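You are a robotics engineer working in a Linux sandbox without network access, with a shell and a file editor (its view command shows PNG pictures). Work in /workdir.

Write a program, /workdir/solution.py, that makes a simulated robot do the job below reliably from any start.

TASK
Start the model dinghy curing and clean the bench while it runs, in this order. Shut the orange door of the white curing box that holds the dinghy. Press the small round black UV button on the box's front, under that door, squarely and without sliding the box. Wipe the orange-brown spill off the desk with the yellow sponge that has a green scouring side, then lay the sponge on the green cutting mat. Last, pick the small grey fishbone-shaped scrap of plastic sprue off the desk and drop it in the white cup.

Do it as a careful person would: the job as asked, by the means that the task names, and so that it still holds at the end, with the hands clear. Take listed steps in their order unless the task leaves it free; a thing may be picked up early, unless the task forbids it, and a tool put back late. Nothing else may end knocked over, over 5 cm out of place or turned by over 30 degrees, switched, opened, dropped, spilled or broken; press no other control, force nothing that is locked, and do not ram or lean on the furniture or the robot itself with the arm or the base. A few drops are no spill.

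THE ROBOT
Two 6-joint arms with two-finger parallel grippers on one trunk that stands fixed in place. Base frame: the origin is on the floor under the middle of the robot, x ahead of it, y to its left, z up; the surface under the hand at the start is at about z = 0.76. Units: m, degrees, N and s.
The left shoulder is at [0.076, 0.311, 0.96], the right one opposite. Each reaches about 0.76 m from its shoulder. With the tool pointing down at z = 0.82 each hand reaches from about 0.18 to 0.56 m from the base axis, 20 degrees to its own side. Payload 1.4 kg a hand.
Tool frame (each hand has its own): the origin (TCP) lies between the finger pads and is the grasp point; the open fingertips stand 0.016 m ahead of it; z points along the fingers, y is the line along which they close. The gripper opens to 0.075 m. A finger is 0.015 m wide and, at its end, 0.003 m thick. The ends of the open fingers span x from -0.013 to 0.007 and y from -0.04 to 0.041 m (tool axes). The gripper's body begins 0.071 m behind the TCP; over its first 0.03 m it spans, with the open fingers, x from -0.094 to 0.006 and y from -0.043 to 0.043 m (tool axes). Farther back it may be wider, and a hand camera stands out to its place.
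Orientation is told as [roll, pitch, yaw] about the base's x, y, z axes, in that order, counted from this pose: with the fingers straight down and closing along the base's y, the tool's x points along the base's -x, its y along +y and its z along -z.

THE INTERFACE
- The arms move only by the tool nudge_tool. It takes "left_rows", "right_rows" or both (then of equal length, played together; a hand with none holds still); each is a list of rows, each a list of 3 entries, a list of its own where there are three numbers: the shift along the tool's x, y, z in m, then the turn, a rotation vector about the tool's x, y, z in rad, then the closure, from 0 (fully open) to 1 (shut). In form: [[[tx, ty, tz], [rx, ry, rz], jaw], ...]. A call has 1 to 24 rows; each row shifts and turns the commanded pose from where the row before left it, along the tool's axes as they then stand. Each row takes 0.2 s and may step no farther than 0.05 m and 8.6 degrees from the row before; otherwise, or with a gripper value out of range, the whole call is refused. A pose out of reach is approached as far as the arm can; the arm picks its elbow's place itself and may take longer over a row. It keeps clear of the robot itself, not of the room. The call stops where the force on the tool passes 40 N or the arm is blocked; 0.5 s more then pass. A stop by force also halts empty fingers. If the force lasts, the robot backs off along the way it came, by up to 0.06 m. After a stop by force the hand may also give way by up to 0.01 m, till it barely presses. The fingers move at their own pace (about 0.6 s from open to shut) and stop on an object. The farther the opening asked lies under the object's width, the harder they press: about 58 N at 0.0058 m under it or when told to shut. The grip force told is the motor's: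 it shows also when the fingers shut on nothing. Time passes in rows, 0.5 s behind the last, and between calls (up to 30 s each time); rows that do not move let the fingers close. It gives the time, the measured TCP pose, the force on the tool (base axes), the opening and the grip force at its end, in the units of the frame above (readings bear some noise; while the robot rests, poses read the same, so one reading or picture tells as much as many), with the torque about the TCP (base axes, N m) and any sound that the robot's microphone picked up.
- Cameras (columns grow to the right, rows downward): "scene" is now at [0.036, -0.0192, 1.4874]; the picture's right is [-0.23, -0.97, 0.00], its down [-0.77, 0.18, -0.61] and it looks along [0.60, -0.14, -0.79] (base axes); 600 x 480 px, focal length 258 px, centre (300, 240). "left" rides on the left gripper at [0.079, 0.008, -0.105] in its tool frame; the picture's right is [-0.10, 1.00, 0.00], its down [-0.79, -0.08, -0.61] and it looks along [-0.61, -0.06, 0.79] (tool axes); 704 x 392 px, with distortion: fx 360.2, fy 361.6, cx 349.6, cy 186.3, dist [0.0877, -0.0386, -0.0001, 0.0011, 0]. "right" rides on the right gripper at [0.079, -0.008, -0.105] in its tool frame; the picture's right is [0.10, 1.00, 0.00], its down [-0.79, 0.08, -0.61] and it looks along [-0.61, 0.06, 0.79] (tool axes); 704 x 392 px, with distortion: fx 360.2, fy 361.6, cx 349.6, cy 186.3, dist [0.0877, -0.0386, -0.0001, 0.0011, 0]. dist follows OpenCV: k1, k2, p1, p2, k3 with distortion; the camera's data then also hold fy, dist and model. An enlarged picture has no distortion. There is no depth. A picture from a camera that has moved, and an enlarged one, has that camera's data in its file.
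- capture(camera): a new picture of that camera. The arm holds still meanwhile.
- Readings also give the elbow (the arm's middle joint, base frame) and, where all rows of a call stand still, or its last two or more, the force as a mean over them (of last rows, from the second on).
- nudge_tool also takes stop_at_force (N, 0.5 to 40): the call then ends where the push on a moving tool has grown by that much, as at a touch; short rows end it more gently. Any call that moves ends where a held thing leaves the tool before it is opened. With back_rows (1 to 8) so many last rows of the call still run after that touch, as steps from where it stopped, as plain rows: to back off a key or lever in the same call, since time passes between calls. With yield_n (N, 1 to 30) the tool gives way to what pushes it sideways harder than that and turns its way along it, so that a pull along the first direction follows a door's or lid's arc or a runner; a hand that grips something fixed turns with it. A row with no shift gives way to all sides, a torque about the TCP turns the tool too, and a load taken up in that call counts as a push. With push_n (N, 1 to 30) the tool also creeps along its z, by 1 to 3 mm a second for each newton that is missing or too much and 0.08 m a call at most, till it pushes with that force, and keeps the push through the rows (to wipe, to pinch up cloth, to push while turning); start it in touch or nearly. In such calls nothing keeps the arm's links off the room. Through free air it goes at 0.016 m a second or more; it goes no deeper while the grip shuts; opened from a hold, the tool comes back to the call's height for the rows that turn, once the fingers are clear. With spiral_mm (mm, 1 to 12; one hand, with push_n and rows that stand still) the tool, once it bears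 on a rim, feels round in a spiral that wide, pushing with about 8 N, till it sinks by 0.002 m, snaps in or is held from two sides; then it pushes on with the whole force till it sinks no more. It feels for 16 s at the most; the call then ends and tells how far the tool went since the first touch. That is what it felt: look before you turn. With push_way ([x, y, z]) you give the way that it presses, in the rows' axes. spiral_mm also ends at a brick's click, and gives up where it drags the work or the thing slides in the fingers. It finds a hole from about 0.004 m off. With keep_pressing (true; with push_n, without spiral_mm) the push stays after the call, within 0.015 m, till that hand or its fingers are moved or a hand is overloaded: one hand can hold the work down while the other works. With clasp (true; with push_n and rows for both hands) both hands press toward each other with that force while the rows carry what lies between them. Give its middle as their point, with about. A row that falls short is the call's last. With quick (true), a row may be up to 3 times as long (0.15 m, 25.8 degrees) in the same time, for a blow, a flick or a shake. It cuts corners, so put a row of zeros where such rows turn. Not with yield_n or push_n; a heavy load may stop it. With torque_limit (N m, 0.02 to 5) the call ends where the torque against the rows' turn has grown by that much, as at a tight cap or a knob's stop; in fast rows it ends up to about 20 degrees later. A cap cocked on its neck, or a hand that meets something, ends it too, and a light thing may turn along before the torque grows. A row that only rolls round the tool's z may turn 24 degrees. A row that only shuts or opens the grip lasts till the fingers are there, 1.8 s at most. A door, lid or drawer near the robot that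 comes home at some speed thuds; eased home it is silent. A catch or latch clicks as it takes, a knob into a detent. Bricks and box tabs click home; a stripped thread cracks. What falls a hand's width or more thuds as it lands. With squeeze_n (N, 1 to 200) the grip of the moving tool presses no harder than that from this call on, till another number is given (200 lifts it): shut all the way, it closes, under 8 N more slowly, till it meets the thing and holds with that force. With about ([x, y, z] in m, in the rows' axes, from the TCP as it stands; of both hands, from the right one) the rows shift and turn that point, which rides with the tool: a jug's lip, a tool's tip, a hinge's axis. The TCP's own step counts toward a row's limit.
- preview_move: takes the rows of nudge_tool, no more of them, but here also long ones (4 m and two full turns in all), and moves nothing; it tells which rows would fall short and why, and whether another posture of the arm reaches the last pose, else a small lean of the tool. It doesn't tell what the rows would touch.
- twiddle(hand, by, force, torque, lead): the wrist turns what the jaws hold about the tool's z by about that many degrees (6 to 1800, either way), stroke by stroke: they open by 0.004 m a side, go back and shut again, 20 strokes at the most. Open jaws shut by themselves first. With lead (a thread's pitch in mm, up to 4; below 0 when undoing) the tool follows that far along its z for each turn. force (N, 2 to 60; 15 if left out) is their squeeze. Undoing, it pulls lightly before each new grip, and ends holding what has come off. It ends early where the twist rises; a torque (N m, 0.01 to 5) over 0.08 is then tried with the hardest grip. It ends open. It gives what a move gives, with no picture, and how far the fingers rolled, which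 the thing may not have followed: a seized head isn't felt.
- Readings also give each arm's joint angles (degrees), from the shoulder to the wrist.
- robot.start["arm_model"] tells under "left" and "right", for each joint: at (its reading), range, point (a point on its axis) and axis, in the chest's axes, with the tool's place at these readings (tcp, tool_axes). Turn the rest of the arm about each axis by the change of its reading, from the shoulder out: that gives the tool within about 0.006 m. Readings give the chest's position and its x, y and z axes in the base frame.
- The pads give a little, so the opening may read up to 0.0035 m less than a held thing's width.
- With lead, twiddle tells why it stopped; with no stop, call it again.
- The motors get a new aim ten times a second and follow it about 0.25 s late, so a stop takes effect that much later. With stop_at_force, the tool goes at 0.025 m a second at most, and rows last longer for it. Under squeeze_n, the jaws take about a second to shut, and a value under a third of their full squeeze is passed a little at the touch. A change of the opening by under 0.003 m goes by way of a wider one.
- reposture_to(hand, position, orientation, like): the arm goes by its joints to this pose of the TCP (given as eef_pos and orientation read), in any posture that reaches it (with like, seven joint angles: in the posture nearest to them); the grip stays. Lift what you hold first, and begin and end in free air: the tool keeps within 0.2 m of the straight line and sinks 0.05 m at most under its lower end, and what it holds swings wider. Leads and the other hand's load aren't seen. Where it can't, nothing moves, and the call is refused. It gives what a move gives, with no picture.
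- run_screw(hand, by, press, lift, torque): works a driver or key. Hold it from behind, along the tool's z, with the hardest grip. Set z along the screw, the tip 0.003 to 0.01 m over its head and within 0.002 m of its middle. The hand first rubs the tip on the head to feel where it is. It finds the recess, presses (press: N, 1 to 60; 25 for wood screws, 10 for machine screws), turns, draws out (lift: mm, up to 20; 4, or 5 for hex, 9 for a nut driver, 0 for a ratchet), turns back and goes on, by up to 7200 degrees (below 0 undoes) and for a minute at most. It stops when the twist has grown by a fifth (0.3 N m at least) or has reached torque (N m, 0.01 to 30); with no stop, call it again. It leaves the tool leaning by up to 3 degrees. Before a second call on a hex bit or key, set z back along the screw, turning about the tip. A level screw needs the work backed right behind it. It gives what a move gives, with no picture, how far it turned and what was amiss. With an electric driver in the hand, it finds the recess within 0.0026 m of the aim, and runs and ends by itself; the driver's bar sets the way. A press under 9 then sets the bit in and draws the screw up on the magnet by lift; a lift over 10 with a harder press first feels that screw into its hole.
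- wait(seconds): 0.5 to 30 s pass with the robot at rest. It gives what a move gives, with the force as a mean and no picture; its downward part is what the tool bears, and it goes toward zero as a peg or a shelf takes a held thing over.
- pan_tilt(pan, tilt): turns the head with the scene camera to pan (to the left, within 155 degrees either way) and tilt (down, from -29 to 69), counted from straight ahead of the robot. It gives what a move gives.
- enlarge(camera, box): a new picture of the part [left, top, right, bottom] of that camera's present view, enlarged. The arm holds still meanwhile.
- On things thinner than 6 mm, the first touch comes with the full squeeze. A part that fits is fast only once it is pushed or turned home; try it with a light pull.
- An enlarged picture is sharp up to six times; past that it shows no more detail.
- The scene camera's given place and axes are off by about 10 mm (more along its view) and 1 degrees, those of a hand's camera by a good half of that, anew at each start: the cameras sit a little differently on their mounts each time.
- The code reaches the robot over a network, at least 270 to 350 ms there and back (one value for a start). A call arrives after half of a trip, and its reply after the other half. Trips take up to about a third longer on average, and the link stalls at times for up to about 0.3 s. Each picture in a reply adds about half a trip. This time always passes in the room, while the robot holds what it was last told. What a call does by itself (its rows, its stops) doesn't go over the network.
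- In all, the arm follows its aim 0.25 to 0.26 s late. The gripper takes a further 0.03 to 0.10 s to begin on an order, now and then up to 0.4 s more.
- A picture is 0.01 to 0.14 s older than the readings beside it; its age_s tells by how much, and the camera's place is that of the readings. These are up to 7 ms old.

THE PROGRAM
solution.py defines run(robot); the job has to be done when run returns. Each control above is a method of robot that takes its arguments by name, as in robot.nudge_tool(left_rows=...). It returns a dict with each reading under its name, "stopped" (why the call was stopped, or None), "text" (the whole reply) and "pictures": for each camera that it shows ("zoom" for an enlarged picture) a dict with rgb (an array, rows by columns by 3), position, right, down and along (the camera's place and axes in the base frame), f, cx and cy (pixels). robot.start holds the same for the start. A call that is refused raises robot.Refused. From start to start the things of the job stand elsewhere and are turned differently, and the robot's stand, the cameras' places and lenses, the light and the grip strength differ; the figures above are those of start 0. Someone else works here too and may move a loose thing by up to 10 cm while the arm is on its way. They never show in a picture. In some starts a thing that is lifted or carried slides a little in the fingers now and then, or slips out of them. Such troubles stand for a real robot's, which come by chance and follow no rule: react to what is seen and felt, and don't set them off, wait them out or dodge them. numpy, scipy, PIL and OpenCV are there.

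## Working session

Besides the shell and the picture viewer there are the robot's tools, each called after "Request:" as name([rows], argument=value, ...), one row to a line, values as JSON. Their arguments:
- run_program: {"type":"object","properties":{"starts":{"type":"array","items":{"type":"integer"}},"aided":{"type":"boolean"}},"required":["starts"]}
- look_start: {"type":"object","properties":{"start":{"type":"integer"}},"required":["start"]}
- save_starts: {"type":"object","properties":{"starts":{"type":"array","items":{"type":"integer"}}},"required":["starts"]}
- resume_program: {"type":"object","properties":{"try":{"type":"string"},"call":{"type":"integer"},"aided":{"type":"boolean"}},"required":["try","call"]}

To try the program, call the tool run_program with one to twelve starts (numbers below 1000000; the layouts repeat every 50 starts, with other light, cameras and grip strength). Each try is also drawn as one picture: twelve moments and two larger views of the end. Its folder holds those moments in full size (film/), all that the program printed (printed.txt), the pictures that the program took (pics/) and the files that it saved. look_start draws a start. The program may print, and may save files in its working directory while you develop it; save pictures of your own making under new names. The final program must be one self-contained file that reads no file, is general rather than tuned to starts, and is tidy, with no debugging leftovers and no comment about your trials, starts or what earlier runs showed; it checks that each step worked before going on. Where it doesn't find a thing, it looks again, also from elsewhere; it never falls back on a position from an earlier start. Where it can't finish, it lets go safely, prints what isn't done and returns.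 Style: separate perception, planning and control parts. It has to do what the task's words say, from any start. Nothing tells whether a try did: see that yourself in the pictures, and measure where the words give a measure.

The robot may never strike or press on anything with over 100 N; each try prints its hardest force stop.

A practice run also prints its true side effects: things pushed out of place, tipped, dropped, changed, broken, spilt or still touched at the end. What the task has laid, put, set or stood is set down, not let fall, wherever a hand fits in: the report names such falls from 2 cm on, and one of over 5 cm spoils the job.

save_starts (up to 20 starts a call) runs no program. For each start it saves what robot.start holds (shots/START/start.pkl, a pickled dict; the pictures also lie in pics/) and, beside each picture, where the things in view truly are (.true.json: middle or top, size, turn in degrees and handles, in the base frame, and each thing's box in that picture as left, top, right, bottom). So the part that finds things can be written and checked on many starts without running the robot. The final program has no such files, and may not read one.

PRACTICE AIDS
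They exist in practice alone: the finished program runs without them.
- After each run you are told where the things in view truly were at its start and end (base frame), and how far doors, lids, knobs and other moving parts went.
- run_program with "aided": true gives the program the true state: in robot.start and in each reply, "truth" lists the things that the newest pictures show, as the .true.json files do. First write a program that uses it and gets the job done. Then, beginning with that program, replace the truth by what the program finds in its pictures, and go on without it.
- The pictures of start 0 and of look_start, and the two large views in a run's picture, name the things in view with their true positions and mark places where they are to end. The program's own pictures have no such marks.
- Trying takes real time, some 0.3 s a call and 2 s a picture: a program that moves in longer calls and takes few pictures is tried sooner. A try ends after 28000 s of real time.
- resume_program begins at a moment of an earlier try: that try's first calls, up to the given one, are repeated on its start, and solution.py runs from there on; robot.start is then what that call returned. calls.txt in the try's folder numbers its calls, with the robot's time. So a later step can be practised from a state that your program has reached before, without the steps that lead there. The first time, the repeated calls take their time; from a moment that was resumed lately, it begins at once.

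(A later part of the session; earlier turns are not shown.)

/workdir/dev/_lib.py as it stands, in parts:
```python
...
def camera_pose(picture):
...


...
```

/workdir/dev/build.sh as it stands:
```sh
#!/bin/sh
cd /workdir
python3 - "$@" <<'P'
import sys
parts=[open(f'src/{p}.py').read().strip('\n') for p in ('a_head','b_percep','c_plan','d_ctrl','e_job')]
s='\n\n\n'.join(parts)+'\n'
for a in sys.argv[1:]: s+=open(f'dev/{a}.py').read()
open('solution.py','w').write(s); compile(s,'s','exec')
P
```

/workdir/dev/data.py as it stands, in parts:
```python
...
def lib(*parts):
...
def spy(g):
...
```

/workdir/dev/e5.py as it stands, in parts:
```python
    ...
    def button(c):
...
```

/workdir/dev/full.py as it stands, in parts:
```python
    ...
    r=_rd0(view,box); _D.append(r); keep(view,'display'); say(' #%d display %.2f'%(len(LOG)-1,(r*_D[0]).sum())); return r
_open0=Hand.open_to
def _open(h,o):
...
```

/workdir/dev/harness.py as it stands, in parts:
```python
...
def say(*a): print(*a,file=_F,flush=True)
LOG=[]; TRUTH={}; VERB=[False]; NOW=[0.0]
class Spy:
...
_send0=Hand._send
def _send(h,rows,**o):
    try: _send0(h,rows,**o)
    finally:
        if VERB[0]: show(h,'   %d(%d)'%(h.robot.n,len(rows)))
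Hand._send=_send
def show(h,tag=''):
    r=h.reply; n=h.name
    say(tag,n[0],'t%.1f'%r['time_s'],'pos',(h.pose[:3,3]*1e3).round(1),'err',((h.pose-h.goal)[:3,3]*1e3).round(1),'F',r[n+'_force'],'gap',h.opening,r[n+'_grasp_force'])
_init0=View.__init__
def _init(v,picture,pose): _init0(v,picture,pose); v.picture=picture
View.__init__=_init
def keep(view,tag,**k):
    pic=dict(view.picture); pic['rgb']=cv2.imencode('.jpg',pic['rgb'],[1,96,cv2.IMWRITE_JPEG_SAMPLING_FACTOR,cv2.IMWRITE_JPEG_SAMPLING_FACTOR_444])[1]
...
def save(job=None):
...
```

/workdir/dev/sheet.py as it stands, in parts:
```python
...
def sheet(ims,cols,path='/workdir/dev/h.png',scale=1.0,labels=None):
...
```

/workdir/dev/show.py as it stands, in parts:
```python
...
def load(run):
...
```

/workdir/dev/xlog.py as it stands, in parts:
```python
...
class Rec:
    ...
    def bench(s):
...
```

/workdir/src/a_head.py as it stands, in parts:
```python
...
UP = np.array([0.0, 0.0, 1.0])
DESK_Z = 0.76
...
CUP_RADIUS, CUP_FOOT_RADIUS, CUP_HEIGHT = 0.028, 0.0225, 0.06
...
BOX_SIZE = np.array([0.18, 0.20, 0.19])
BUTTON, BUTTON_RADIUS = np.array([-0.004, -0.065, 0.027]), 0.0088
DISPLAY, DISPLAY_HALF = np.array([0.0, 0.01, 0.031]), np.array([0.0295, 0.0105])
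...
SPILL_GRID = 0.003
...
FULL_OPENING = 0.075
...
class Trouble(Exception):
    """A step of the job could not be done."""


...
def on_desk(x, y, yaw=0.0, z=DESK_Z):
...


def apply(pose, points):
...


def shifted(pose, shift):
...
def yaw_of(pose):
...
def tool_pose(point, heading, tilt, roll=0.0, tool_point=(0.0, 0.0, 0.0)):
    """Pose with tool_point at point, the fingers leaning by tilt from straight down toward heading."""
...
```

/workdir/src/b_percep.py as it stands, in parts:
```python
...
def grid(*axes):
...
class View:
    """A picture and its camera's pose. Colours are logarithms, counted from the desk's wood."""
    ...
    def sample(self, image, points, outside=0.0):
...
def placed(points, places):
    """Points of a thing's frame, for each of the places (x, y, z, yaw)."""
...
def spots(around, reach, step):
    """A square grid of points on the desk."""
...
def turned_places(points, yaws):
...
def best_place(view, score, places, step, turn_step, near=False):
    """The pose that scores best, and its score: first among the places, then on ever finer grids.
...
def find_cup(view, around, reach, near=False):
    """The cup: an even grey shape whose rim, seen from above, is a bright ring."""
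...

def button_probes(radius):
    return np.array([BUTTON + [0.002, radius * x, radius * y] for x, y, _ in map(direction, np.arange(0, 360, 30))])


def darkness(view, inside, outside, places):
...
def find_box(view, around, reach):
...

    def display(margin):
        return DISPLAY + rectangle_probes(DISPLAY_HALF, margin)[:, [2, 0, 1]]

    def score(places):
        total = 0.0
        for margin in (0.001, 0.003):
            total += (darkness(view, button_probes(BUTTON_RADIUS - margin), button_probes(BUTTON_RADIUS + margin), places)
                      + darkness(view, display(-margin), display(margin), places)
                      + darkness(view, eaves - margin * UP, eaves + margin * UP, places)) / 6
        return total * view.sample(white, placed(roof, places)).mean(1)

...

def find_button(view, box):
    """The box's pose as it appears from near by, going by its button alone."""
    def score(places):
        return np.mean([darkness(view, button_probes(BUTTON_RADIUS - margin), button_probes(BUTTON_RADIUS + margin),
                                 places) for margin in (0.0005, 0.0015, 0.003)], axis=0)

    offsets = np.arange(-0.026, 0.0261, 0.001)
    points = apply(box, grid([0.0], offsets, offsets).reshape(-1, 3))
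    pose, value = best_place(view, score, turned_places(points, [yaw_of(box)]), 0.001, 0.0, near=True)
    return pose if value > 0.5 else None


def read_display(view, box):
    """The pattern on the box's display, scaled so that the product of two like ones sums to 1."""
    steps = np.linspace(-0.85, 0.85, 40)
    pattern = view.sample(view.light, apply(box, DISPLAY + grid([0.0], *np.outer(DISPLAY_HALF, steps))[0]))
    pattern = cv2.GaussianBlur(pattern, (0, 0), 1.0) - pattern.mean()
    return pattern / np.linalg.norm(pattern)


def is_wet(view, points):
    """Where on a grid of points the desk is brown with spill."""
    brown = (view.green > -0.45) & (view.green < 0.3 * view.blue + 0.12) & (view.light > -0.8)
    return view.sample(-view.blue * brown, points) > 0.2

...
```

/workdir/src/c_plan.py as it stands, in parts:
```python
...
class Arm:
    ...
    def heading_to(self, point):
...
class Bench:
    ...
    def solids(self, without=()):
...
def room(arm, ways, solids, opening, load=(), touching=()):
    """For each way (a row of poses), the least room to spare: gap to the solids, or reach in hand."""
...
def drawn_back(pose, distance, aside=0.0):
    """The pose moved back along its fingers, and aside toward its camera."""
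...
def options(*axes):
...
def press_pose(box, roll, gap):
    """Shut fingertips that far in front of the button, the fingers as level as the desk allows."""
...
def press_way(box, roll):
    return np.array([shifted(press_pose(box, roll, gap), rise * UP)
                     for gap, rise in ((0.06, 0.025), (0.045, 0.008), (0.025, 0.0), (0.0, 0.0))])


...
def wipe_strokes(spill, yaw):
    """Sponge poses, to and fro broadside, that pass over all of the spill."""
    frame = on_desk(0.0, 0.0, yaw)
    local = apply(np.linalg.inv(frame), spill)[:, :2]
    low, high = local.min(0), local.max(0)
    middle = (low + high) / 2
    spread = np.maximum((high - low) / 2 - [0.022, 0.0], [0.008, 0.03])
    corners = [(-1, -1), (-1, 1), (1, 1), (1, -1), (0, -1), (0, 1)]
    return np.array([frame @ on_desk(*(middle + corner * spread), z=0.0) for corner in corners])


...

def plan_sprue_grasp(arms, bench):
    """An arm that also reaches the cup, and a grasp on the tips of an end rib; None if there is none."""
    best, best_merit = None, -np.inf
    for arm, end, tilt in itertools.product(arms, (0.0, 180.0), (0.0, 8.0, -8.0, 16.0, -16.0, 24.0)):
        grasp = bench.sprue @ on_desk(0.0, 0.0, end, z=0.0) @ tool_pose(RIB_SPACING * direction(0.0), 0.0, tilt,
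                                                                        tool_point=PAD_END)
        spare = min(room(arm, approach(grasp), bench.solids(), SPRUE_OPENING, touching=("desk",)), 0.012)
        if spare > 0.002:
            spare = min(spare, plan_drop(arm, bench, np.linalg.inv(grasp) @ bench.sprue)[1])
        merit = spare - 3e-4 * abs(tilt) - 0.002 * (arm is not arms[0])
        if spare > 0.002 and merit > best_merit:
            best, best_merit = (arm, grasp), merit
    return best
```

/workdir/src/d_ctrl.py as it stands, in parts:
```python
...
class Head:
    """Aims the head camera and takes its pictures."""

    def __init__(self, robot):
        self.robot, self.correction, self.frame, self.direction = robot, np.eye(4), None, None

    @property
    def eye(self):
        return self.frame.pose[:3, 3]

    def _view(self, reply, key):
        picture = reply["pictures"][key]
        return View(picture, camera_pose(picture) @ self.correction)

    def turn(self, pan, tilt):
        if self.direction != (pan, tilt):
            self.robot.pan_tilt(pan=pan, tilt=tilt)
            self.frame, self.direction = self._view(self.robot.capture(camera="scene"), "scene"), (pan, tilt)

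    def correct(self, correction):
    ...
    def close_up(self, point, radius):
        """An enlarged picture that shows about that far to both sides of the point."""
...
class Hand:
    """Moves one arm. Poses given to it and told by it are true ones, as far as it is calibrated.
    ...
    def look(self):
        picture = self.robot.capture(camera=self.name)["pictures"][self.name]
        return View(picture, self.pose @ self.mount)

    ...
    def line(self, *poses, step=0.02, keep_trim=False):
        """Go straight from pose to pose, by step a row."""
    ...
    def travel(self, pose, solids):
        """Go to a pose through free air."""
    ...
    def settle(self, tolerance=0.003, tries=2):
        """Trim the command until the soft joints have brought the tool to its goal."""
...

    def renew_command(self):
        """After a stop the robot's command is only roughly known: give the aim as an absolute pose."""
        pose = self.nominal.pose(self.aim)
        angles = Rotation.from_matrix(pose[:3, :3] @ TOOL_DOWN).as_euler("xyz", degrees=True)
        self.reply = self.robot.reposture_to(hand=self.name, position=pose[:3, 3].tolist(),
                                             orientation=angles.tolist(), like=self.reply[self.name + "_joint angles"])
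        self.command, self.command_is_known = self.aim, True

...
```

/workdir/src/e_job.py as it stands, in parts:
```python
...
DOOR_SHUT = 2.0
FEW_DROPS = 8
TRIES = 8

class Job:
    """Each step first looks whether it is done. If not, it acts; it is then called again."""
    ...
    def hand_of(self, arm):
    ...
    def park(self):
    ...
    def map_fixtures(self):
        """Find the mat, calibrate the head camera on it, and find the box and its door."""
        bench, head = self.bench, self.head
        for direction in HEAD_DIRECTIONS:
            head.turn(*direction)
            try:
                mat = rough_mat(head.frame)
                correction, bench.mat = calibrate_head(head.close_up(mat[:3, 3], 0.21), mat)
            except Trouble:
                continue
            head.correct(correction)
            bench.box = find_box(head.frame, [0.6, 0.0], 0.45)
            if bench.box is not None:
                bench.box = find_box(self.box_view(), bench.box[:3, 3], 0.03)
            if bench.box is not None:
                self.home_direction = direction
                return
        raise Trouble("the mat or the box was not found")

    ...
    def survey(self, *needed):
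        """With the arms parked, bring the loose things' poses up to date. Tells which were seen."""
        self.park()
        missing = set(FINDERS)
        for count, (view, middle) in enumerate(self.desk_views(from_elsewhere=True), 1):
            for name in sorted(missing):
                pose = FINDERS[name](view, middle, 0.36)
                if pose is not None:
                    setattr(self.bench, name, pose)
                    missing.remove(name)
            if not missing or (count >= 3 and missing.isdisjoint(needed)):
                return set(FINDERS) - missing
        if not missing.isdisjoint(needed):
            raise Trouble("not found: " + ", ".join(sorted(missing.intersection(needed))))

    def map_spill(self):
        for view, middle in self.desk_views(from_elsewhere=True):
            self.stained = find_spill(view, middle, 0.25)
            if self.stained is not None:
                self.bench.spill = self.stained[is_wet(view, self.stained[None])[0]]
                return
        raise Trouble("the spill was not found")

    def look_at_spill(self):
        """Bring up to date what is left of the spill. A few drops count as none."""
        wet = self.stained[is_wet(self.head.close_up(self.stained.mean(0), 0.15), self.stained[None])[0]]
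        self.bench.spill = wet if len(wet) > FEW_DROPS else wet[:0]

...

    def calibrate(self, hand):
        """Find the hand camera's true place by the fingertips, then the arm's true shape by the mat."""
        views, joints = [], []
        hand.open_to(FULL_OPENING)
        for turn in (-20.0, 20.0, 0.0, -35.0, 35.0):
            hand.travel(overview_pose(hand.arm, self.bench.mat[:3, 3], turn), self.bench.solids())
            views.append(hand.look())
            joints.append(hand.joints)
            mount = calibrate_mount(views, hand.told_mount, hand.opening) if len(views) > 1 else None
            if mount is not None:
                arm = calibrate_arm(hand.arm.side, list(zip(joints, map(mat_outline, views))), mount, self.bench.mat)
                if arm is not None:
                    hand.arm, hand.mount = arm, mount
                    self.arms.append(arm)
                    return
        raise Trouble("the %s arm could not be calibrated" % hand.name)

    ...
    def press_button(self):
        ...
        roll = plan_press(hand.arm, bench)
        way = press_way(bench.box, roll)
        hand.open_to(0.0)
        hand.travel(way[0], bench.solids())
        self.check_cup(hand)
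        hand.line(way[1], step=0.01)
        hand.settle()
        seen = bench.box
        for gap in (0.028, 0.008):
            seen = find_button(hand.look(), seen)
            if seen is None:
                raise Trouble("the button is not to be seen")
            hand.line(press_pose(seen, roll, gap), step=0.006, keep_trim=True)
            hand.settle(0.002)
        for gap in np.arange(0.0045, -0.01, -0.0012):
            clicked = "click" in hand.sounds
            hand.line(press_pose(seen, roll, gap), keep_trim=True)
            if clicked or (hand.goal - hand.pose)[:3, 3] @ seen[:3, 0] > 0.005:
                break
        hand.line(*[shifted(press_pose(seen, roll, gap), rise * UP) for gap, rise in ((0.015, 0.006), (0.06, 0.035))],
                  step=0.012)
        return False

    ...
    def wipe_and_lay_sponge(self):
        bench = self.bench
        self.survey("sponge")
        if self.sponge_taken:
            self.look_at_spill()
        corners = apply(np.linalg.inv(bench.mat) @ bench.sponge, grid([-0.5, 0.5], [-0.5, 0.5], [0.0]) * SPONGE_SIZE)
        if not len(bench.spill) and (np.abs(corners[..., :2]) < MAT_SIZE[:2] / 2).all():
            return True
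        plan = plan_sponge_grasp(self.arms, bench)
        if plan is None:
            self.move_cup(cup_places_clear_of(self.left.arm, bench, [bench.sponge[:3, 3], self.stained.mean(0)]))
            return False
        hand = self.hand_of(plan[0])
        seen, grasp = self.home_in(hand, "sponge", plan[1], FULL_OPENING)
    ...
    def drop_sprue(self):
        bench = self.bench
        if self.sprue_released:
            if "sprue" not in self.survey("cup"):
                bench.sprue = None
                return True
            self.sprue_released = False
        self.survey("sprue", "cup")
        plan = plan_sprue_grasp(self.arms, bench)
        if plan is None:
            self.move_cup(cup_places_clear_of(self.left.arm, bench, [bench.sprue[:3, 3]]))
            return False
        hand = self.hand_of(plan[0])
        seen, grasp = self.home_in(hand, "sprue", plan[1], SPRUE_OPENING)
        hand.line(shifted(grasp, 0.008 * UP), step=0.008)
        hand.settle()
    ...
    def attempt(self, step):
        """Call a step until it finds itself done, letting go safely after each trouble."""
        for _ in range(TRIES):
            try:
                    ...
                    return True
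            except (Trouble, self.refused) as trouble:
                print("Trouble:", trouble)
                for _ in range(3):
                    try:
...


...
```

View /workdir/dev/h.png

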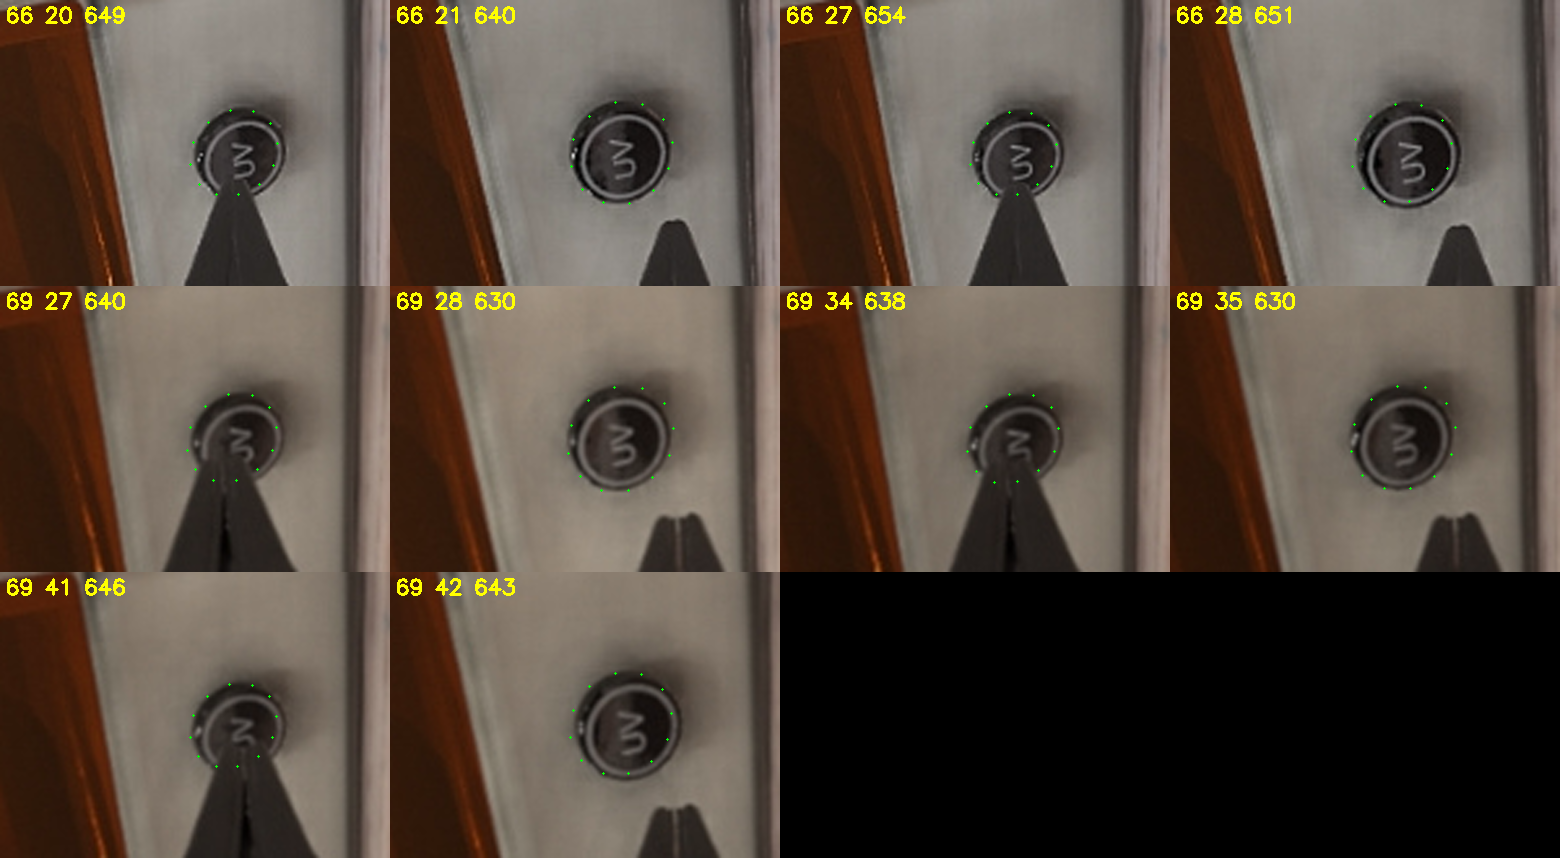

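```bash
cd /workdir; python3 - <<'E'
s=open('src/b_percep.py').read()
a=s.index('def find_button'); b=s.index('def read_display')
s=s[:a]+'''def find_button(view, box):
    """The box's pose as it appears from near by: by the dark button, and then by the white ring on it."""
    def dark(places):
        return darkness(view, button_probes(0.005), button_probes(0.012), places)

    def ring(places):
        on, inside, outside = (view.sample(view.light, placed(button_probes(RING_RADIUS + grown), places))
                               for grown in (0.0, -0.0008, 0.0008))
        return np.clip((on - (inside + outside) / 2) / 0.6, -0.5, 1.0).mean(1)

    def across(pose, reach, step):
        offsets = np.arange(-reach, reach + step / 2, step)
        return apply(pose, grid([0.0], offsets, offsets).reshape(-1, 3))

    places = turned_places(across(box, 0.026, 0.001), [yaw_of(box)])
    scores = dark(places)
    rough = on_desk(*places[np.argmax(scores)][[0, 1, 3, 2]])
    sight = apply(rough, BUTTON) - view.pose[:3, 3]
    points = across(rough, 0.005, 0.0005) + np.linspace(-0.16, 0.16, 9)[:, None, None] * sight
    pose, value = best_place(view, ring, turned_places(points.reshape(-1, 3), [yaw_of(box)]), 0.0006, 0.0, near=True)
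    return pose if scores.max() > 0.5 and value > 0.3 else None


'''+s[b:]
s=s.replace('''    return np.array([BUTTON + [0.002, radius * x, radius * y] for x, y, _ in map(direction, np.arange(0, 360, 30))])''','''    return np.array([BUTTON + [0.0, radius * x, radius * y] for x, y, _ in map(direction, np.arange(0, 360, 15))])''')
s=s.replace('''            total += (darkness(view, button_probes(BUTTON_RADIUS - margin), button_probes(BUTTON_RADIUS + margin), places)
                      + darkness(view, display(-margin), display(margin), places)''','''            total += (darkness(view, button(-margin), button(margin), places)
                      + darkness(view, display(-margin), display(margin), places)''')
s=s.replace('''    def display(margin):
''','''    def button(margin):
        return button_probes(BUTTON_RADIUS + margin)[::2] + [0.002, 0.0, 0.0]

    def display(margin):
''')
open('src/b_percep.py','w').write(s)
s=open('src/a_head.py').read()
s=s.replace("BUTTON, BUTTON_RADIUS = np.array([-0.004, -0.065, 0.027]), 0.0088","BUTTON, BUTTON_RADIUS, RING_RADIUS = np.array([-0.004, -0.065, 0.027]), 0.0088, 0.0068")
open('src/a_head.py','w').write(s)
E
cat > dev/q4.py <<'E'
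import sys,re,glob; sys.path.insert(0,'/workdir/dev')
from data import *
from show import load
g=lib('a_head','b_percep','c_plan'); globals().update(g); vals=spy(g)
for r in sys.argv[1].split(','):
    d=glob.glob(f'/workdir/runs/{r}*')[0]
    txt=open(d+('/printed.txt' if r.startswith('012') else '/log.txt')).read()
    m=re.search(r"click'\]\n.*pos \[([^\]]*)\]",txt); click=np.array(m.group(1).split(),float)
    tilt=68 if r<'014' else 72
    ref=click[0]+16*np.sin(np.radians(tilt))+4-1.5
    L=load(r); box=[e for e in L if e['tag']=='find_box'][-1]['result']
    out=''
    for e in L:
        if e['tag']=='find_button':
            p=find_button(View(e['pic'],e['pose']),box); out+=' | '+('None' if p is None else '%5.1f %.0f %.1f'%(p[0,3]*1e3-ref,p[1,3]*1e3,p[2,3]*1e3))+' %.2f'%vals[-1]
    print(r,'%.0f'%ref,out)
E
python3 dev/q4.py 012_start66,012_start68,013_start66,014_start66,014_start68,014_start69
```

```text
012_start66 656  | -12.2 134 761.0 0.83 | -11.3 134 760.8 0.95
012_start68 642  |  -8.0 217 762.9 0.46 |  -8.6 214 763.7 0.61
013_start66 653  | -10.3 138 761.6 0.81 |  -8.9 139 761.9 0.96
014_start66 652  | -11.2 139 760.6 0.67 | -10.5 140 759.7 0.95 | -11.2 139 760.3 0.70 | -11.0 140 759.6 0.97
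014_start68 639  |  -8.0 218 764.7 0.48 |  -7.5 218 764.6 0.61 |  -9.3 218 764.9 0.47 |  -8.4 218 764.5 0.61
014_start69 643  | -10.6 185 759.8 0.38 | -10.6 186 759.1 0.73 |  -9.4 186 759.7 0.40 | -10.7 186 759.1 0.73 |  -9.7 186 759.9 0.40 | -10.1 186 758.8 0.79
```

```bash
cd /workdir; sed -i 's/0.0088, 0.0068/0.0088, 0.0072/' src/a_head.py; sed -i 's/for grown in (0.0, -0.0008, 0.0008))/for grown in (0.0, -0.001, 0.001))/; s/scores.max() > 0.5 and value > 0.3 else/scores.max() > 0.5 and value > 0.25 else/' src/b_percep.py; python3 dev/q4.py 012_start68,014_start66,014_start69
cat > dev/q5.py <<'E'
import sys; sys.path.insert(0,'/workdir/dev')
from data import *
from show import load
g=lib('a_head','b_percep','c_plan'); globals().update(g)
ims=[];lab=[]
for r in sys.argv[1].split(','):
    for i,e in enumerate(load(r)):
        if e['tag'] in sys.argv[2].split(','):
            v=View(e['pic'],e['pose']); cup=e['cup']
            P=spots(cup[:3,3],0.032,0.00025)[::-1,::-1]+CUP_HEIGHT*UP
            rgb=np.stack([v.sample(v.rgb[...,k],P) for k in range(3)],-1).astype(np.uint8)
            cool=v.sample(v.green+v.blue,P); cool-=np.median(cool[60:200,60:200])
            ims+=[rgb,np.repeat(np.clip(128+cool*800,0,255).astype(np.uint8)[...,None],3,-1)]; lab+=[r[-2:]]*2
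sheet(ims,6,labels=lab)
E
python3 dev/q5.py 014_start66,014_start68,014_start69 end
```

```text
012_start68 642  |  -0.2 221 760.7 0.56 |  -0.5 218 761.3 0.72
014_start66 652  |  -2.6 144 758.2 0.71 |  -3.5 143 758.0 0.96 |  -1.3 144 757.4 0.75 |  -3.2 143 757.8 0.98
014_start69 643  |  -1.1 190 756.8 0.45 |  -1.7 190 757.0 0.80 |  -1.2 191 757.3 0.47 |  -2.8 190 757.2 0.80 |  -0.3 191 757.1 0.48 |  -1.5 190 756.6 0.86
```

View /workdir/dev/h.png

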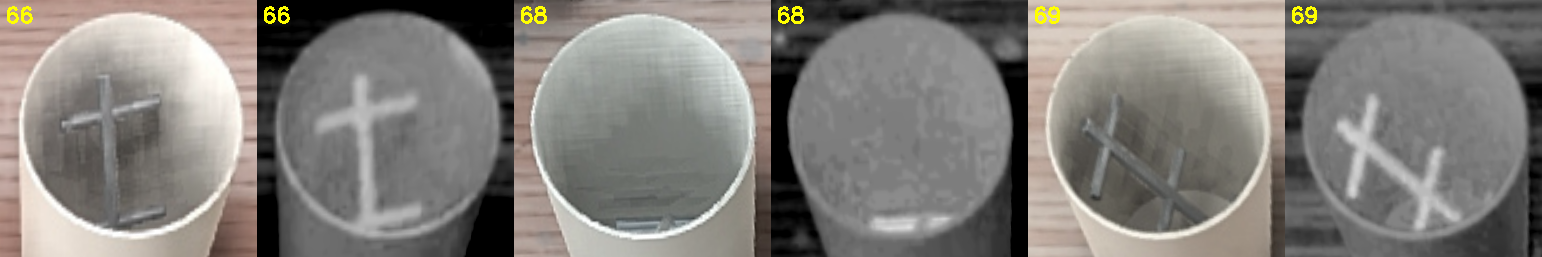

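```bash
cd /workdir; sed -i 's/0.0088, 0.0072/0.0088, 0.00725/' src/a_head.py; python3 - <<'E'
s=open('src/b_percep.py').read()
s=s.replace('''def button_probes(radius):''','''def sprue_is_in_cup(view, cup):
    """Whether something bluer than the cup shows in its mouth."""
    mouth = cup[:3, 3] + CUP_HEIGHT * UP
    toward_eye = (view.pose[:3, 3] - mouth) * [1, 1, 0]
    points = spots(mouth, CUP_RADIUS, 0.0005) + CUP_HEIGHT * UP
    inside = np.linalg.norm(points - mouth - 0.002 * toward_eye / np.linalg.norm(toward_eye), axis=-1) < 0.025
    cool = view.sample(view.green + view.blue, points)[inside]
    return (cool > np.median(cool) + 0.07).mean() > 0.008


def button_probes(radius):''')
open('src/b_percep.py','w').write(s)

s=open('src/c_plan.py').read()
s=s.replace("spread = np.maximum((high - low) / 2 - [0.022, 0.0], [0.008, 0.03])","spread = np.maximum((high - low) / 2 + [-0.017, 0.003], [0.01, 0.033])")
s=s.replace('''    return np.array([shifted(press_pose(box, roll, gap), rise * UP)
                     for gap, rise in ((0.06, 0.025), (0.045, 0.008), (0.025, 0.0), (0.0, 0.0))])''','''    """Poses to start from, to look from twice, and at the touch."""
    return np.array([drawn_back(shifted(press_pose(box, roll, gap), rise * UP), 0.0, aside)
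                     for gap, rise, aside in ((0.06, 0.025, -0.008), (0.04, 0.008, -0.008), (0.026, 0, 0), (0, 0, 0))])''')
open('src/c_plan.py','w').write(s)

s=open('src/d_ctrl.py').read()
s=s.replace('''    @property
    def is_holding(self):''','''    @property
    def force(self):
        return np.array(self.reply[self.name + "_force"])

    @property
    def is_holding(self):''')
s=s.replace('''    def renew_command(self):''','''    def press_till_click(self, start, way, reach):
        """Creep from start along a direction until a key clicks, or something resists that is no key."""
        pushes = []
        for depth in np.arange(0.0, reach, 0.0012):
            self.line(shifted(start, depth * way), keep_trim=True)
            pushes.append(-self.force @ way)
            if "click" in self.sounds:
                self.line(shifted(self.goal, 0.0005 * way), keep_trim=True)
                return
            if len(pushes) > 3 and pushes[-1] > np.median(pushes) + 5.0:
                return

    def renew_command(self):''')
open('src/d_ctrl.py','w').write(s)

s=open('src/e_job.py').read()
a=s.index("        for gap in (0.028, 0.008):"); b=s.index("        hand.line(*[shifted(press_pose(seen, roll, gap), rise * UP)")
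s=s[:a]+'''        for gap in (0.026, 0.009):
            seen = find_button(hand.look(), seen)
            if seen is None:
                raise Trouble("the button is not to be seen")
            hand.line(press_pose(seen, roll, gap), step=0.006, keep_trim=True)
            hand.settle(0.002)
        hand.press_till_click(press_pose(seen, roll, 0.005), seen[:3, 0], 0.014)
'''+s[b:]
s=s.replace('''            if "sprue" not in self.survey("cup"):
                bench.sprue = None
                return True
            self.sprue_released = False
''','''            if self.sprue_shows_in_cup():
                bench.sprue = None
                return True
''')
s=s.replace('''    def calibrate(self, hand):''','''    def sprue_shows_in_cup(self):
        """Look into the cup with the head, and then from above with a hand."""
        self.survey("cup")
        place = self.bench.cup[:3, 3]
        if sprue_is_in_cup(self.head.close_up(place, 0.06), self.bench.cup):
            return True
        for arm in self.arms:
            pose = plan_look_into_cup(arm, self.bench)
            if pose is not None:
                self.hand_of(arm).travel(pose, self.bench.solids())
                view = self.hand_of(arm).look()
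                self.park()
                seen = find_cup(view, place, 0.03, near=True)
                if seen is not None and sprue_is_in_cup(view, seen):
                    return True
        return False

    def calibrate(self, hand):''')
open('src/e_job.py','w').write(s)

s=open('src/c_plan.py').read()
s=s.replace('''def plan_sprue_grasp(''','''def plan_look_into_cup(arm, bench):
    """As steep a view of the cup's mouth as there is room for; None if there is none."""
    mouth = bench.cup[:3, 3] + CUP_HEIGHT * UP
    tilts, turns = options(np.arange(-10.0, 36.0, 5.0), [0.0, -30.0, 30.0])
    poses = tool_pose(mouth, arm.heading_to(mouth) + turns, tilts, tool_point=(0.0, 0.0, 0.1))
    usable = room(arm, poses[:, None], bench.solids(), FULL_OPENING) > 0.016
    return poses[np.argmax(usable)] if usable.any() else None


def plan_sprue_grasp(''')
open('src/c_plan.py','w').write(s)
s=open('src/b_percep.py').read()
s=s.replace("    points = spots(mouth, CUP_RADIUS, 0.0005) + CUP_HEIGHT * UP\n","    points = spots(mouth, CUP_RADIUS, 0.0005) + (mouth[2] - DESK_Z) * UP\n")
open('src/b_percep.py','w').write(s)

s=open('dev/full.py').read()
s=s.replace("_open0=Hand.open_to","""_sic0=sprue_is_in_cup
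def sprue_is_in_cup(view,cup):
    r=_sic0(view,cup); keep(view,'incup',cup=cup); say(' #%d incup'%(len(LOG)-1),r); return r
_open0=Hand.open_to""")
open('dev/full.py','w').write(s)
s=open('dev/harness.py').read()
s=s.replace("""    try: _send0(h,rows,**o)
    finally:
        if VERB[0]: show(h,'   %d(%d)'%(h.robot.n,len(rows)))""","""    try: _send0(h,rows,**o)
    except Trouble: show(h,'   %d STOP'%h.robot.n); raise
def _shown(name):
    f=getattr(Hand,name)
    def w(h,*a,**k):
        n=h.robot.n
        try: return f(h,*a,**k)
        finally:
            if VERB[0] and h.robot.n>n: show(h,'   %d %s'%(h.robot.n,name[:3]))
    setattr(Hand,name,w)
for _n in ('follow','settle','open_to','grip','renew_command'): _shown(_n)""")
open('dev/harness.py','w').write(s)
E
cat > dev/e9.py <<'E'
def run(robot):
    j=Job(Spy(robot))
    try:
        j.left.command_is_known=False
        j.left.line(shifted(drawn_back(j.left.goal,0.05),0.1*UP))
        print(j.attempt(j.get_ready))
        j.cup_home=on_desk(0.5646,0.0975); j.cup_turn=-33.
        print(j.attempt(j.put_cup_back))
        j.survey('cup'); p=plan_look_into_cup(j.left.arm,j.bench); print(j.sprue_shows_in_cup())
    finally: save()
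E
dev/build.sh harness full e9; tail -3 runs/012_start68/calls.txt | cut -c1-150
```

```text
77 134.8 s nudge_tool
78 139.8 s nudge_tool
79 140.3 s capture
```

Request:
resume_program(try="012_start68", call=79)

```text
start 68: the program crashed; ended at 141 s after 0 calls; force stops 0; side effects: mixing cup was pushed out of place; sponge was laid on the spill, not wiped over it; picture: runs/015_start68/film.png
truly, at the start (base frame, m): curing box door middle [0.566, 0.254, 0.881], turned to 50.0 degrees (shut 0.0, open 110.0); sponge middle [0.402, 0.044, 0.776]; scrap sprue middle [0.353, 0.308, 0.762], turned 2.0 degrees; mixing cup middle [0.569, 0.1, 0.79], turned -65.0 degrees; work mat middle [0.45, -0.18, 0.761], turned -90.0 degrees
truly, at the end (base frame, m): curing box door middle [0.646, 0.216, 0.881], turned to 0.0 degrees (shut 0.0, open 110.0); curing box start button middle [0.648, 0.155, 0.787], slid to -0.0 (shut 0.0, open 0.002); sponge middle [0.402, 0.044, 0.776]; work mat top [0.45, -0.18, 0.763], turned -90.0 degrees; mixing cup middle [0.654, -0.038, 0.79], turned -98.0 degrees; work mat middle [0.45, -0.18, 0.761], turned -90.0 degrees; curing box middle [0.74, 0.22, 0.855], turned -90.0 degrees; charger start button middle [0.734, -0.188, 0.796], slid to -0.0 (shut 0.0, open 0.002); battery charger middle [0.77, -0.14, 0.783], turned -90.0 degrees; parts scale middle [0.83, 0.01, 0.769], turned -90.0 degrees; resin crane middle [0.848, 0.001, 0.813], turned -90.0 degrees; curing box cord middle [0.907, 0.158, 0.768]; spare rudder middle [0.4, -0.78, 0.762], turned -90.0 degrees; battery charger cord middle [0.904, -0.147, 0.767]; sanding block middle [0.68, -0.37, 0.773], turned -5.0 degrees; curing box plug middle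 [0.973, 0.14, 0.822], turned -90.0 degrees
truly, parts that move: curing box door turns from 0 (shut) to 110 (open) degrees: 50 at the start, -0 to 50 on the way, 0 at the end; parts scale tare button slides from 0 (shut) to 2 (open) mm: -0 at the start, -0 to -0 on the way, -0 at the end; charger start button slides from 0 (shut) to 2 (open) mm: -0 at the start, -0 to -0 on the way, -0 at the end; curing box start button slides from 0 (shut) to 2 (open) mm: -0 at the start, -0 to -0 on the way, -0 at the end
Traceback (most recent call last):
  File "solution.py", line 1736, in run
    j=Job(Spy(robot))
  File "solution.py", line 1729, in _jinit
    def _jinit(j,r): _ji(j,r); JOB.append(j)
                     ~~~^^^^^
  File "solution.py", line 1225, in __init__
    self.left, self.right = Hand(robot, "left"), Hand(robot, "right")
                                                 ~~~~^^^^^^^^^^^^^^^^
  File "solution.py", line 1089, in __init__
    self.mount = self.told_mount = np.linalg.inv(self.read_pose) @ camera_pose(robot.start["pictures"][name])
                                                                               ~~~~~~~~~~~~~~~~~~~~~~~^^^^^^
KeyError: 'right'
```

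```bash
cd /workdir; python3 - <<'E'
s=open('src/d_ctrl.py').read()
s=s.replace('''        self.mount = self.told_mount = np.linalg.inv(self.read_pose) @ camera_pose(robot.start["pictures"][name])
''','''        self.mount = self.told_mount = None
''')
s=s.replace('''        picture = self.robot.capture(camera=self.name)["pictures"][self.name]
        return View(picture, self.pose @ self.mount)''','''        self.reply = self.robot.capture(camera=self.name)
        picture = self.reply["pictures"][self.name]
        if self.mount is None:
            self.mount = self.told_mount = np.linalg.inv(self.read_pose) @ camera_pose(picture)
        return View(picture, self.pose @ self.mount)''')
open('src/d_ctrl.py','w').write(s)
E
dev/build.sh harness full e9
```

```text
(no output)
```

Request:
resume_program(try="012_start68", call=79)

```text
start 68: the program crashed; ended at 159 s after 11 calls; force stops 0; side effects: mixing cup was pushed out of place; sponge was laid on the spill, not wiped over it; picture: runs/016_start68/film.png
truly, at the start (base frame, m): curing box door middle [0.566, 0.254, 0.881], turned to 50.0 degrees (shut 0.0, open 110.0); sponge middle [0.402, 0.044, 0.776]; scrap sprue middle [0.353, 0.308, 0.762], turned 2.0 degrees; mixing cup middle [0.569, 0.1, 0.79], turned -65.0 degrees; work mat middle [0.45, -0.18, 0.761], turned -90.0 degrees
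truly, at the end (base frame, m): curing box door middle [0.646, 0.216, 0.881], turned to 0.0 degrees (shut 0.0, open 110.0); curing box start button middle [0.648, 0.155, 0.787], slid to -0.0 (shut 0.0, open 0.002); sponge middle [0.402, 0.044, 0.776]; work mat top [0.45, -0.18, 0.763], turned -90.0 degrees; scrap sprue middle [0.353, 0.308, 0.762], turned 2.0 degrees; mixing cup middle [0.654, -0.038, 0.79], turned -98.0 degrees; work mat middle [0.45, -0.18, 0.761], turned -90.0 degrees; spare rudder middle [0.4, -0.78, 0.762], turned -90.0 degrees
truly, parts that move: curing box door turns from 0 (shut) to 110 (open) degrees: 50 at the start, 0 to 50 on the way, 0 at the end; curing box start button slides from 0 (shut) to 2 (open) mm: -0 at the start, -0 to -0 on the way, -0 at the end; charger start button slides from 0 (shut) to 2 (open) mm: -0 at the start, -0 to -0 on the way, -0 at the end
Traceback (most recent call last):
  File "solution.py", line 1743, in run
    print(j.attempt(j.get_ready))
          ~~~~~~~~~^^^^^^^^^^^^^
  File "solution.py", line 1618, in attempt
    if step():
       ~~~~^^
  File "solution.py", line 1710, in w
    try: return f(j,*a,**k)
                ~^^^^^^^^^^
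  File "solution.py", line 1440, in get_ready
    self.calibrate(self.left)
    ~~~~~~~~~~~~~~^^^^^^^^^^^
  File "solution.py", line 1351, in calibrate
    views.append(hand.look())
                 ~~~~~~~~~^^
  File "solution.py", line 1127, in look
    self.mount = self.told_mount = np.linalg.inv(self.read_pose) @ camera_pose(picture)
                                                 ^^^^^^^^^^^^^^
  File "solution.py", line 1096, in read_pose
    return rigid(rotation("xyz", self.reply[self.name + "_orientation"]) @ TOOL_DOWN,
                                 ~~~~~~~~~~^^^^^^^^^^^^^^^^^^^^^^^^^^^^
KeyError: 'left_orientation'
```

```bash
cd /workdir; python3 - <<'E'
s=open('src/d_ctrl.py').read()
s=s.replace('''        self.reply = self.robot.capture(camera=self.name)
        picture = self.reply["pictures"][self.name]
''','''        picture = self.robot.capture(camera=self.name)["pictures"][self.name]
''')
open('src/d_ctrl.py','w').write(s)
E
dev/build.sh harness full e9; grep -n "capture" src/d_ctrl.py
```

```text
22:            self.frame, self.direction = self._view(self.robot.capture(camera="scene"), "scene"), (pan, tilt)
86:        picture = self.robot.capture(camera=self.name)["pictures"][self.name]
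```

Request:
resume_program(try="012_start68", call=79)

```text
start 68: the program ran to its end; ended at 234 s after 46 calls; force stops 0; side effects: sponge was laid on the spill, not wiped over it; picture: runs/017_start68/film.png
truly, at the start (base frame, m): curing box door middle [0.566, 0.254, 0.881], turned to 50.0 degrees (shut 0.0, open 110.0); sponge middle [0.402, 0.044, 0.776]; scrap sprue middle [0.353, 0.308, 0.762], turned 2.0 degrees; mixing cup middle [0.569, 0.1, 0.79], turned -65.0 degrees; work mat middle [0.45, -0.18, 0.761], turned -90.0 degrees
truly, at the end (base frame, m): curing box door middle [0.646, 0.216, 0.881], turned to 0.0 degrees (shut 0.0, open 110.0); curing box start button middle [0.648, 0.155, 0.787], slid to -0.0 (shut 0.0, open 0.002); sponge middle [0.402, 0.044, 0.776]; work mat top [0.45, -0.18, 0.763], turned -90.0 degrees; scrap sprue middle [0.353, 0.308, 0.762], turned 2.0 degrees; mixing cup middle [0.573, 0.1, 0.79], turned -65.0 degrees; spare rudder middle [0.4, -0.78, 0.762], turned -90.0 degrees
truly, parts that move: curing box door turns from 0 (shut) to 110 (open) degrees: 50 at the start, 0 to 50 on the way, 0 at the end; curing box start button slides from 0 (shut) to 2 (open) mm: -0 at the start, -0 to -0 on the way, -0 at the end; charger start button slides from 0 (shut) to 2 (open) mm: -0 at the start, -0 to -0 on the way, -0 at the end; parts scale tare button slides from 0 (shut) to 2 (open) mm: -0 at the start, -0 to -0 on the way, -0 at the end
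True
True
True
```

```bash
cd /workdir; grep -E "incup|ren|cup\*" runs/017_start68/log.txt | cut -c1-130; python3 dev/q5.py 017_start68 incup; cp dev/h.png dev/h2.png; python3 dev/show.py 017_start68 incup 2 0.55; python3 -c "
import cv2,numpy as np
a=cv2.imread('/workdir/dev/h.png');b=cv2.imread('/workdir/dev/h2.png');w=max(a.shape[1],b.shape[1])
cv2.imwrite('/workdir/dev/h.png',np.vstack([np.pad(x,((0,0),(0,w-x.shape[1]),(0,0))) for x in (a,b)]))"
```

```text
   3 ren l t148.8 pos [200.8 500.9 997.9] err [ 0.8  0.9 -2.1] F [1.6, 0.5, -0.2] gap 0.0747 0.2
 #8 t190 cup* [651.1 -34.4 773.2] 0 0.70
 #9 t192 cup* [648.9 -32.8 773.8] 0 0.57
 #19 incup False
 #20 t234 cup* [566.5 100.2 760.1] 0 0.71
 #21 incup True
```

View /workdir/dev/h.png

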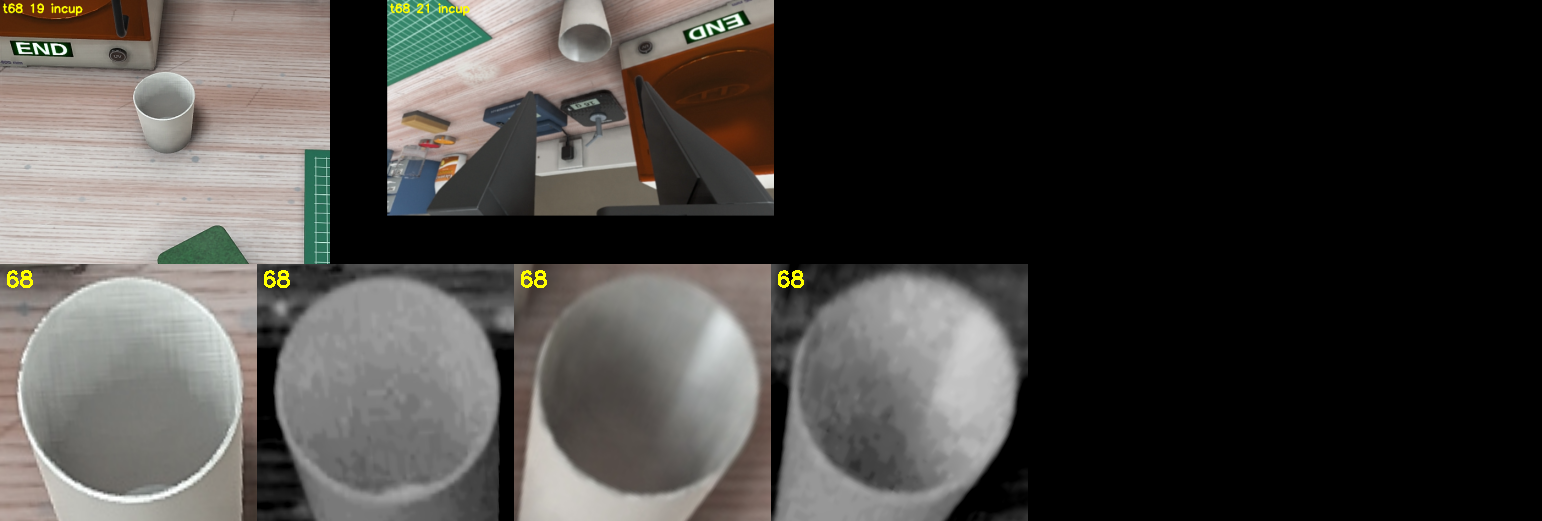

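```bash
cd /workdir; python3 - <<'E'
s=open('src/b_percep.py').read()
a=s.index('def sprue_is_in_cup'); b=s.index('def button_probes')
s=s[:a]+'''def thin_blue_in_cup(view, cup):
    """By how much the bluest thin shape in the cup's mouth stands out from what is beside it."""
    mouth = cup[:3, 3] + CUP_HEIGHT * UP
    toward_eye = (view.pose[:3, 3] - mouth) * [1, 1, 0]
    points = spots(mouth, CUP_RADIUS + 0.005, 0.0005) + (mouth[2] - DESK_Z) * UP
    inside = np.linalg.norm(points - mouth - 0.002 * toward_eye / np.linalg.norm(toward_eye), axis=-1) < 0.0245
    cool = cv2.GaussianBlur(view.sample(view.green + view.blue, points), (0, 0), 1.0)
    cool = np.where(inside, cool, np.maximum(cool, np.median(cool[inside])))
    thin = cv2.morphologyEx(cool, cv2.MORPH_TOPHAT, cv2.getStructuringElement(cv2.MORPH_ELLIPSE, (15, 15)))
    return np.percentile(thin[inside], 99.0)


def sprue_is_in_cup(view, cup):
    return thin_blue_in_cup(view, cup) > 0.06


'''+s[b:]
open('src/b_percep.py','w').write(s)
E
cat > dev/q6.py <<'E'
import sys,glob; sys.path.insert(0,'/workdir/dev')
from data import *
from show import load
g=lib('a_head','b_percep','c_plan'); globals().update(g)
for d in sorted(glob.glob('/workdir/runs/*/log.pkl')):
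    r=d.split('/')[-2]
    if r<sys.argv[1]: continue
    out=''; after=False
    for i,e in enumerate(load(r)):
        if e['tag']=='drop': after=True
        cup=e.get('cup') if e['tag'] in('incup','end') else e.get('result') if e['tag']=='find_cup' and len(sys.argv)>2 else None
        if cup is not None:
            v=View(e['pic'],e['pose']); out+=' %s%s%.0f'%('+' if after else '-','h' if v.rgb.shape[1]>650 else '' if e['tag']=='find_cup' else 'Z',1e3*thin_blue_in_cup(v,cup))
    print(r,out)
E
python3 dev/q6.py 011 all
```

```text
011_start67  -17
012_start66  -14 -16 -17
012_start68  -23 -h25 -h49 -h45 -17
013_start66  -14 -16 -26
013_start69  -9
014_start66  -24 -19 -28 -23 -30 -24 -27 -14 -28 -29 -26 -h9 +62 +Z78
014_start68  -16 -h18 -h29 -12 -13 -12 -13 -18 -13 -17 -h12 -h23 -17 -15 -16 -15 -16 -17 -20 -h10 +42 +Z78
014_start69  -9 -h16 -h26 -h25 -10 -11 -10 -13 -9 -14 -11 -13 -10 -h21 -h19 -10 -12 -11 -11 -11 -11 -h12 +66 +Z89
016_start68 
017_start68  -11 -h18 -h35 -14 -15 -14 -Z19 -h15 -h15
```

```bash
cd /workdir; sed -i 's/thin_blue_in_cup(view, cup) > 0.06/thin_blue_in_cup(view, cup) > 0.052/' src/b_percep.py; python3 - <<'E'
s=open('src/a_head.py').read()
s=s.replace('''    """A step of the job could not be done."""
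''','''    """A try at a step of the job went wrong."""


class NotFound(Trouble):
    """A thing was not seen from anywhere."""
''')
open('src/a_head.py','w').write(s)
s=open('src/e_job.py').read()
s=s.replace('''raise Trouble("not found: " +''','''raise NotFound("not found: " +''').replace('raise Trouble("the spill was not found")','raise NotFound("not found: spill")').replace('raise Trouble("the mat or the box was not found")','raise NotFound("not found: mat or box")')
s=s.replace('''            except (Trouble, self.refused) as trouble:
                print("Trouble:", trouble)
''','''            except NotFound as trouble:
                print("Trouble:", trouble)
                break
            except (Trouble, self.refused) as trouble:
                print("Trouble:", trouble)
''')
s=s.replace('''    def look_at_spill(self):
        """Bring up to date what is left of the spill. A few drops count as none."""''','''    def look_at_spill(self, overlooked):
        """Bring up to date what is left of the spill. Drops of less than that area count as none."""''')
s=s.replace("wet if len(wet) > FEW_DROPS else","wet if len(wet) * SPILL_GRID ** 2 > overlooked else")
s=s.replace("FEW_DROPS = 8\n","ONE_DROP, FEW_DROPS = 2e-5, 8e-5\n")
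s=s.replace("            self.look_at_spill()\n        corners","            self.look_at_spill(FEW_DROPS)\n        corners").replace("            self.look_at_spill()\n        end","            self.look_at_spill(ONE_DROP)\n        end")
open('src/e_job.py','w').write(s)
E
cat > dev/sum.sh <<'E'
#!/bin/sh
# compact log summary of a run batch
for d in /workdir/runs/$1_start*; do
python3 - $d <<'P'
import sys,re
d=sys.argv[1]; out=[]
ab={'get_ready':'RDY','shut_door':'DOOR','press_button':'BTN','put_cup_back':'back','wipe_and_lay_sponge':'WIPE','drop_sprue':'SPR','move_cup':'mv','let_go':'LETGO','aim_at_cup':''}
for l in open(d+'/log.txt'):
    w=l.split()
    if not w: continue
    if w[0]=='==': out.append(ab.get(w[1],w[1]))
    elif w[0]=='!!' and w[2] not in('move_cup','aim_at_cup'): out.append('<<'+' '.join(w[3:])+'>>')
    elif w[0].startswith('[') : out.append('{'+re.sub(r"[\[\]']|heard: ",'',' '.join(w[2:]))[:70]+'}')
    elif w[0][0]=='#' and w[1]=='wet': out.append('w'+w[2])
    elif w[0][0]=='#' and w[1]=='incup': out.append('in'+w[2][0])
    elif w[0][0]=='#' and len(w)>2 and w[2]=='door_angle': out.append(w[3].rstrip('0').rstrip('.'))
print(d.split('start')[1],' '.join(x for x in out if x))
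P
done
E
chmod +x dev/sum.sh; dev/build.sh harness full
```

```text
(no output)
```

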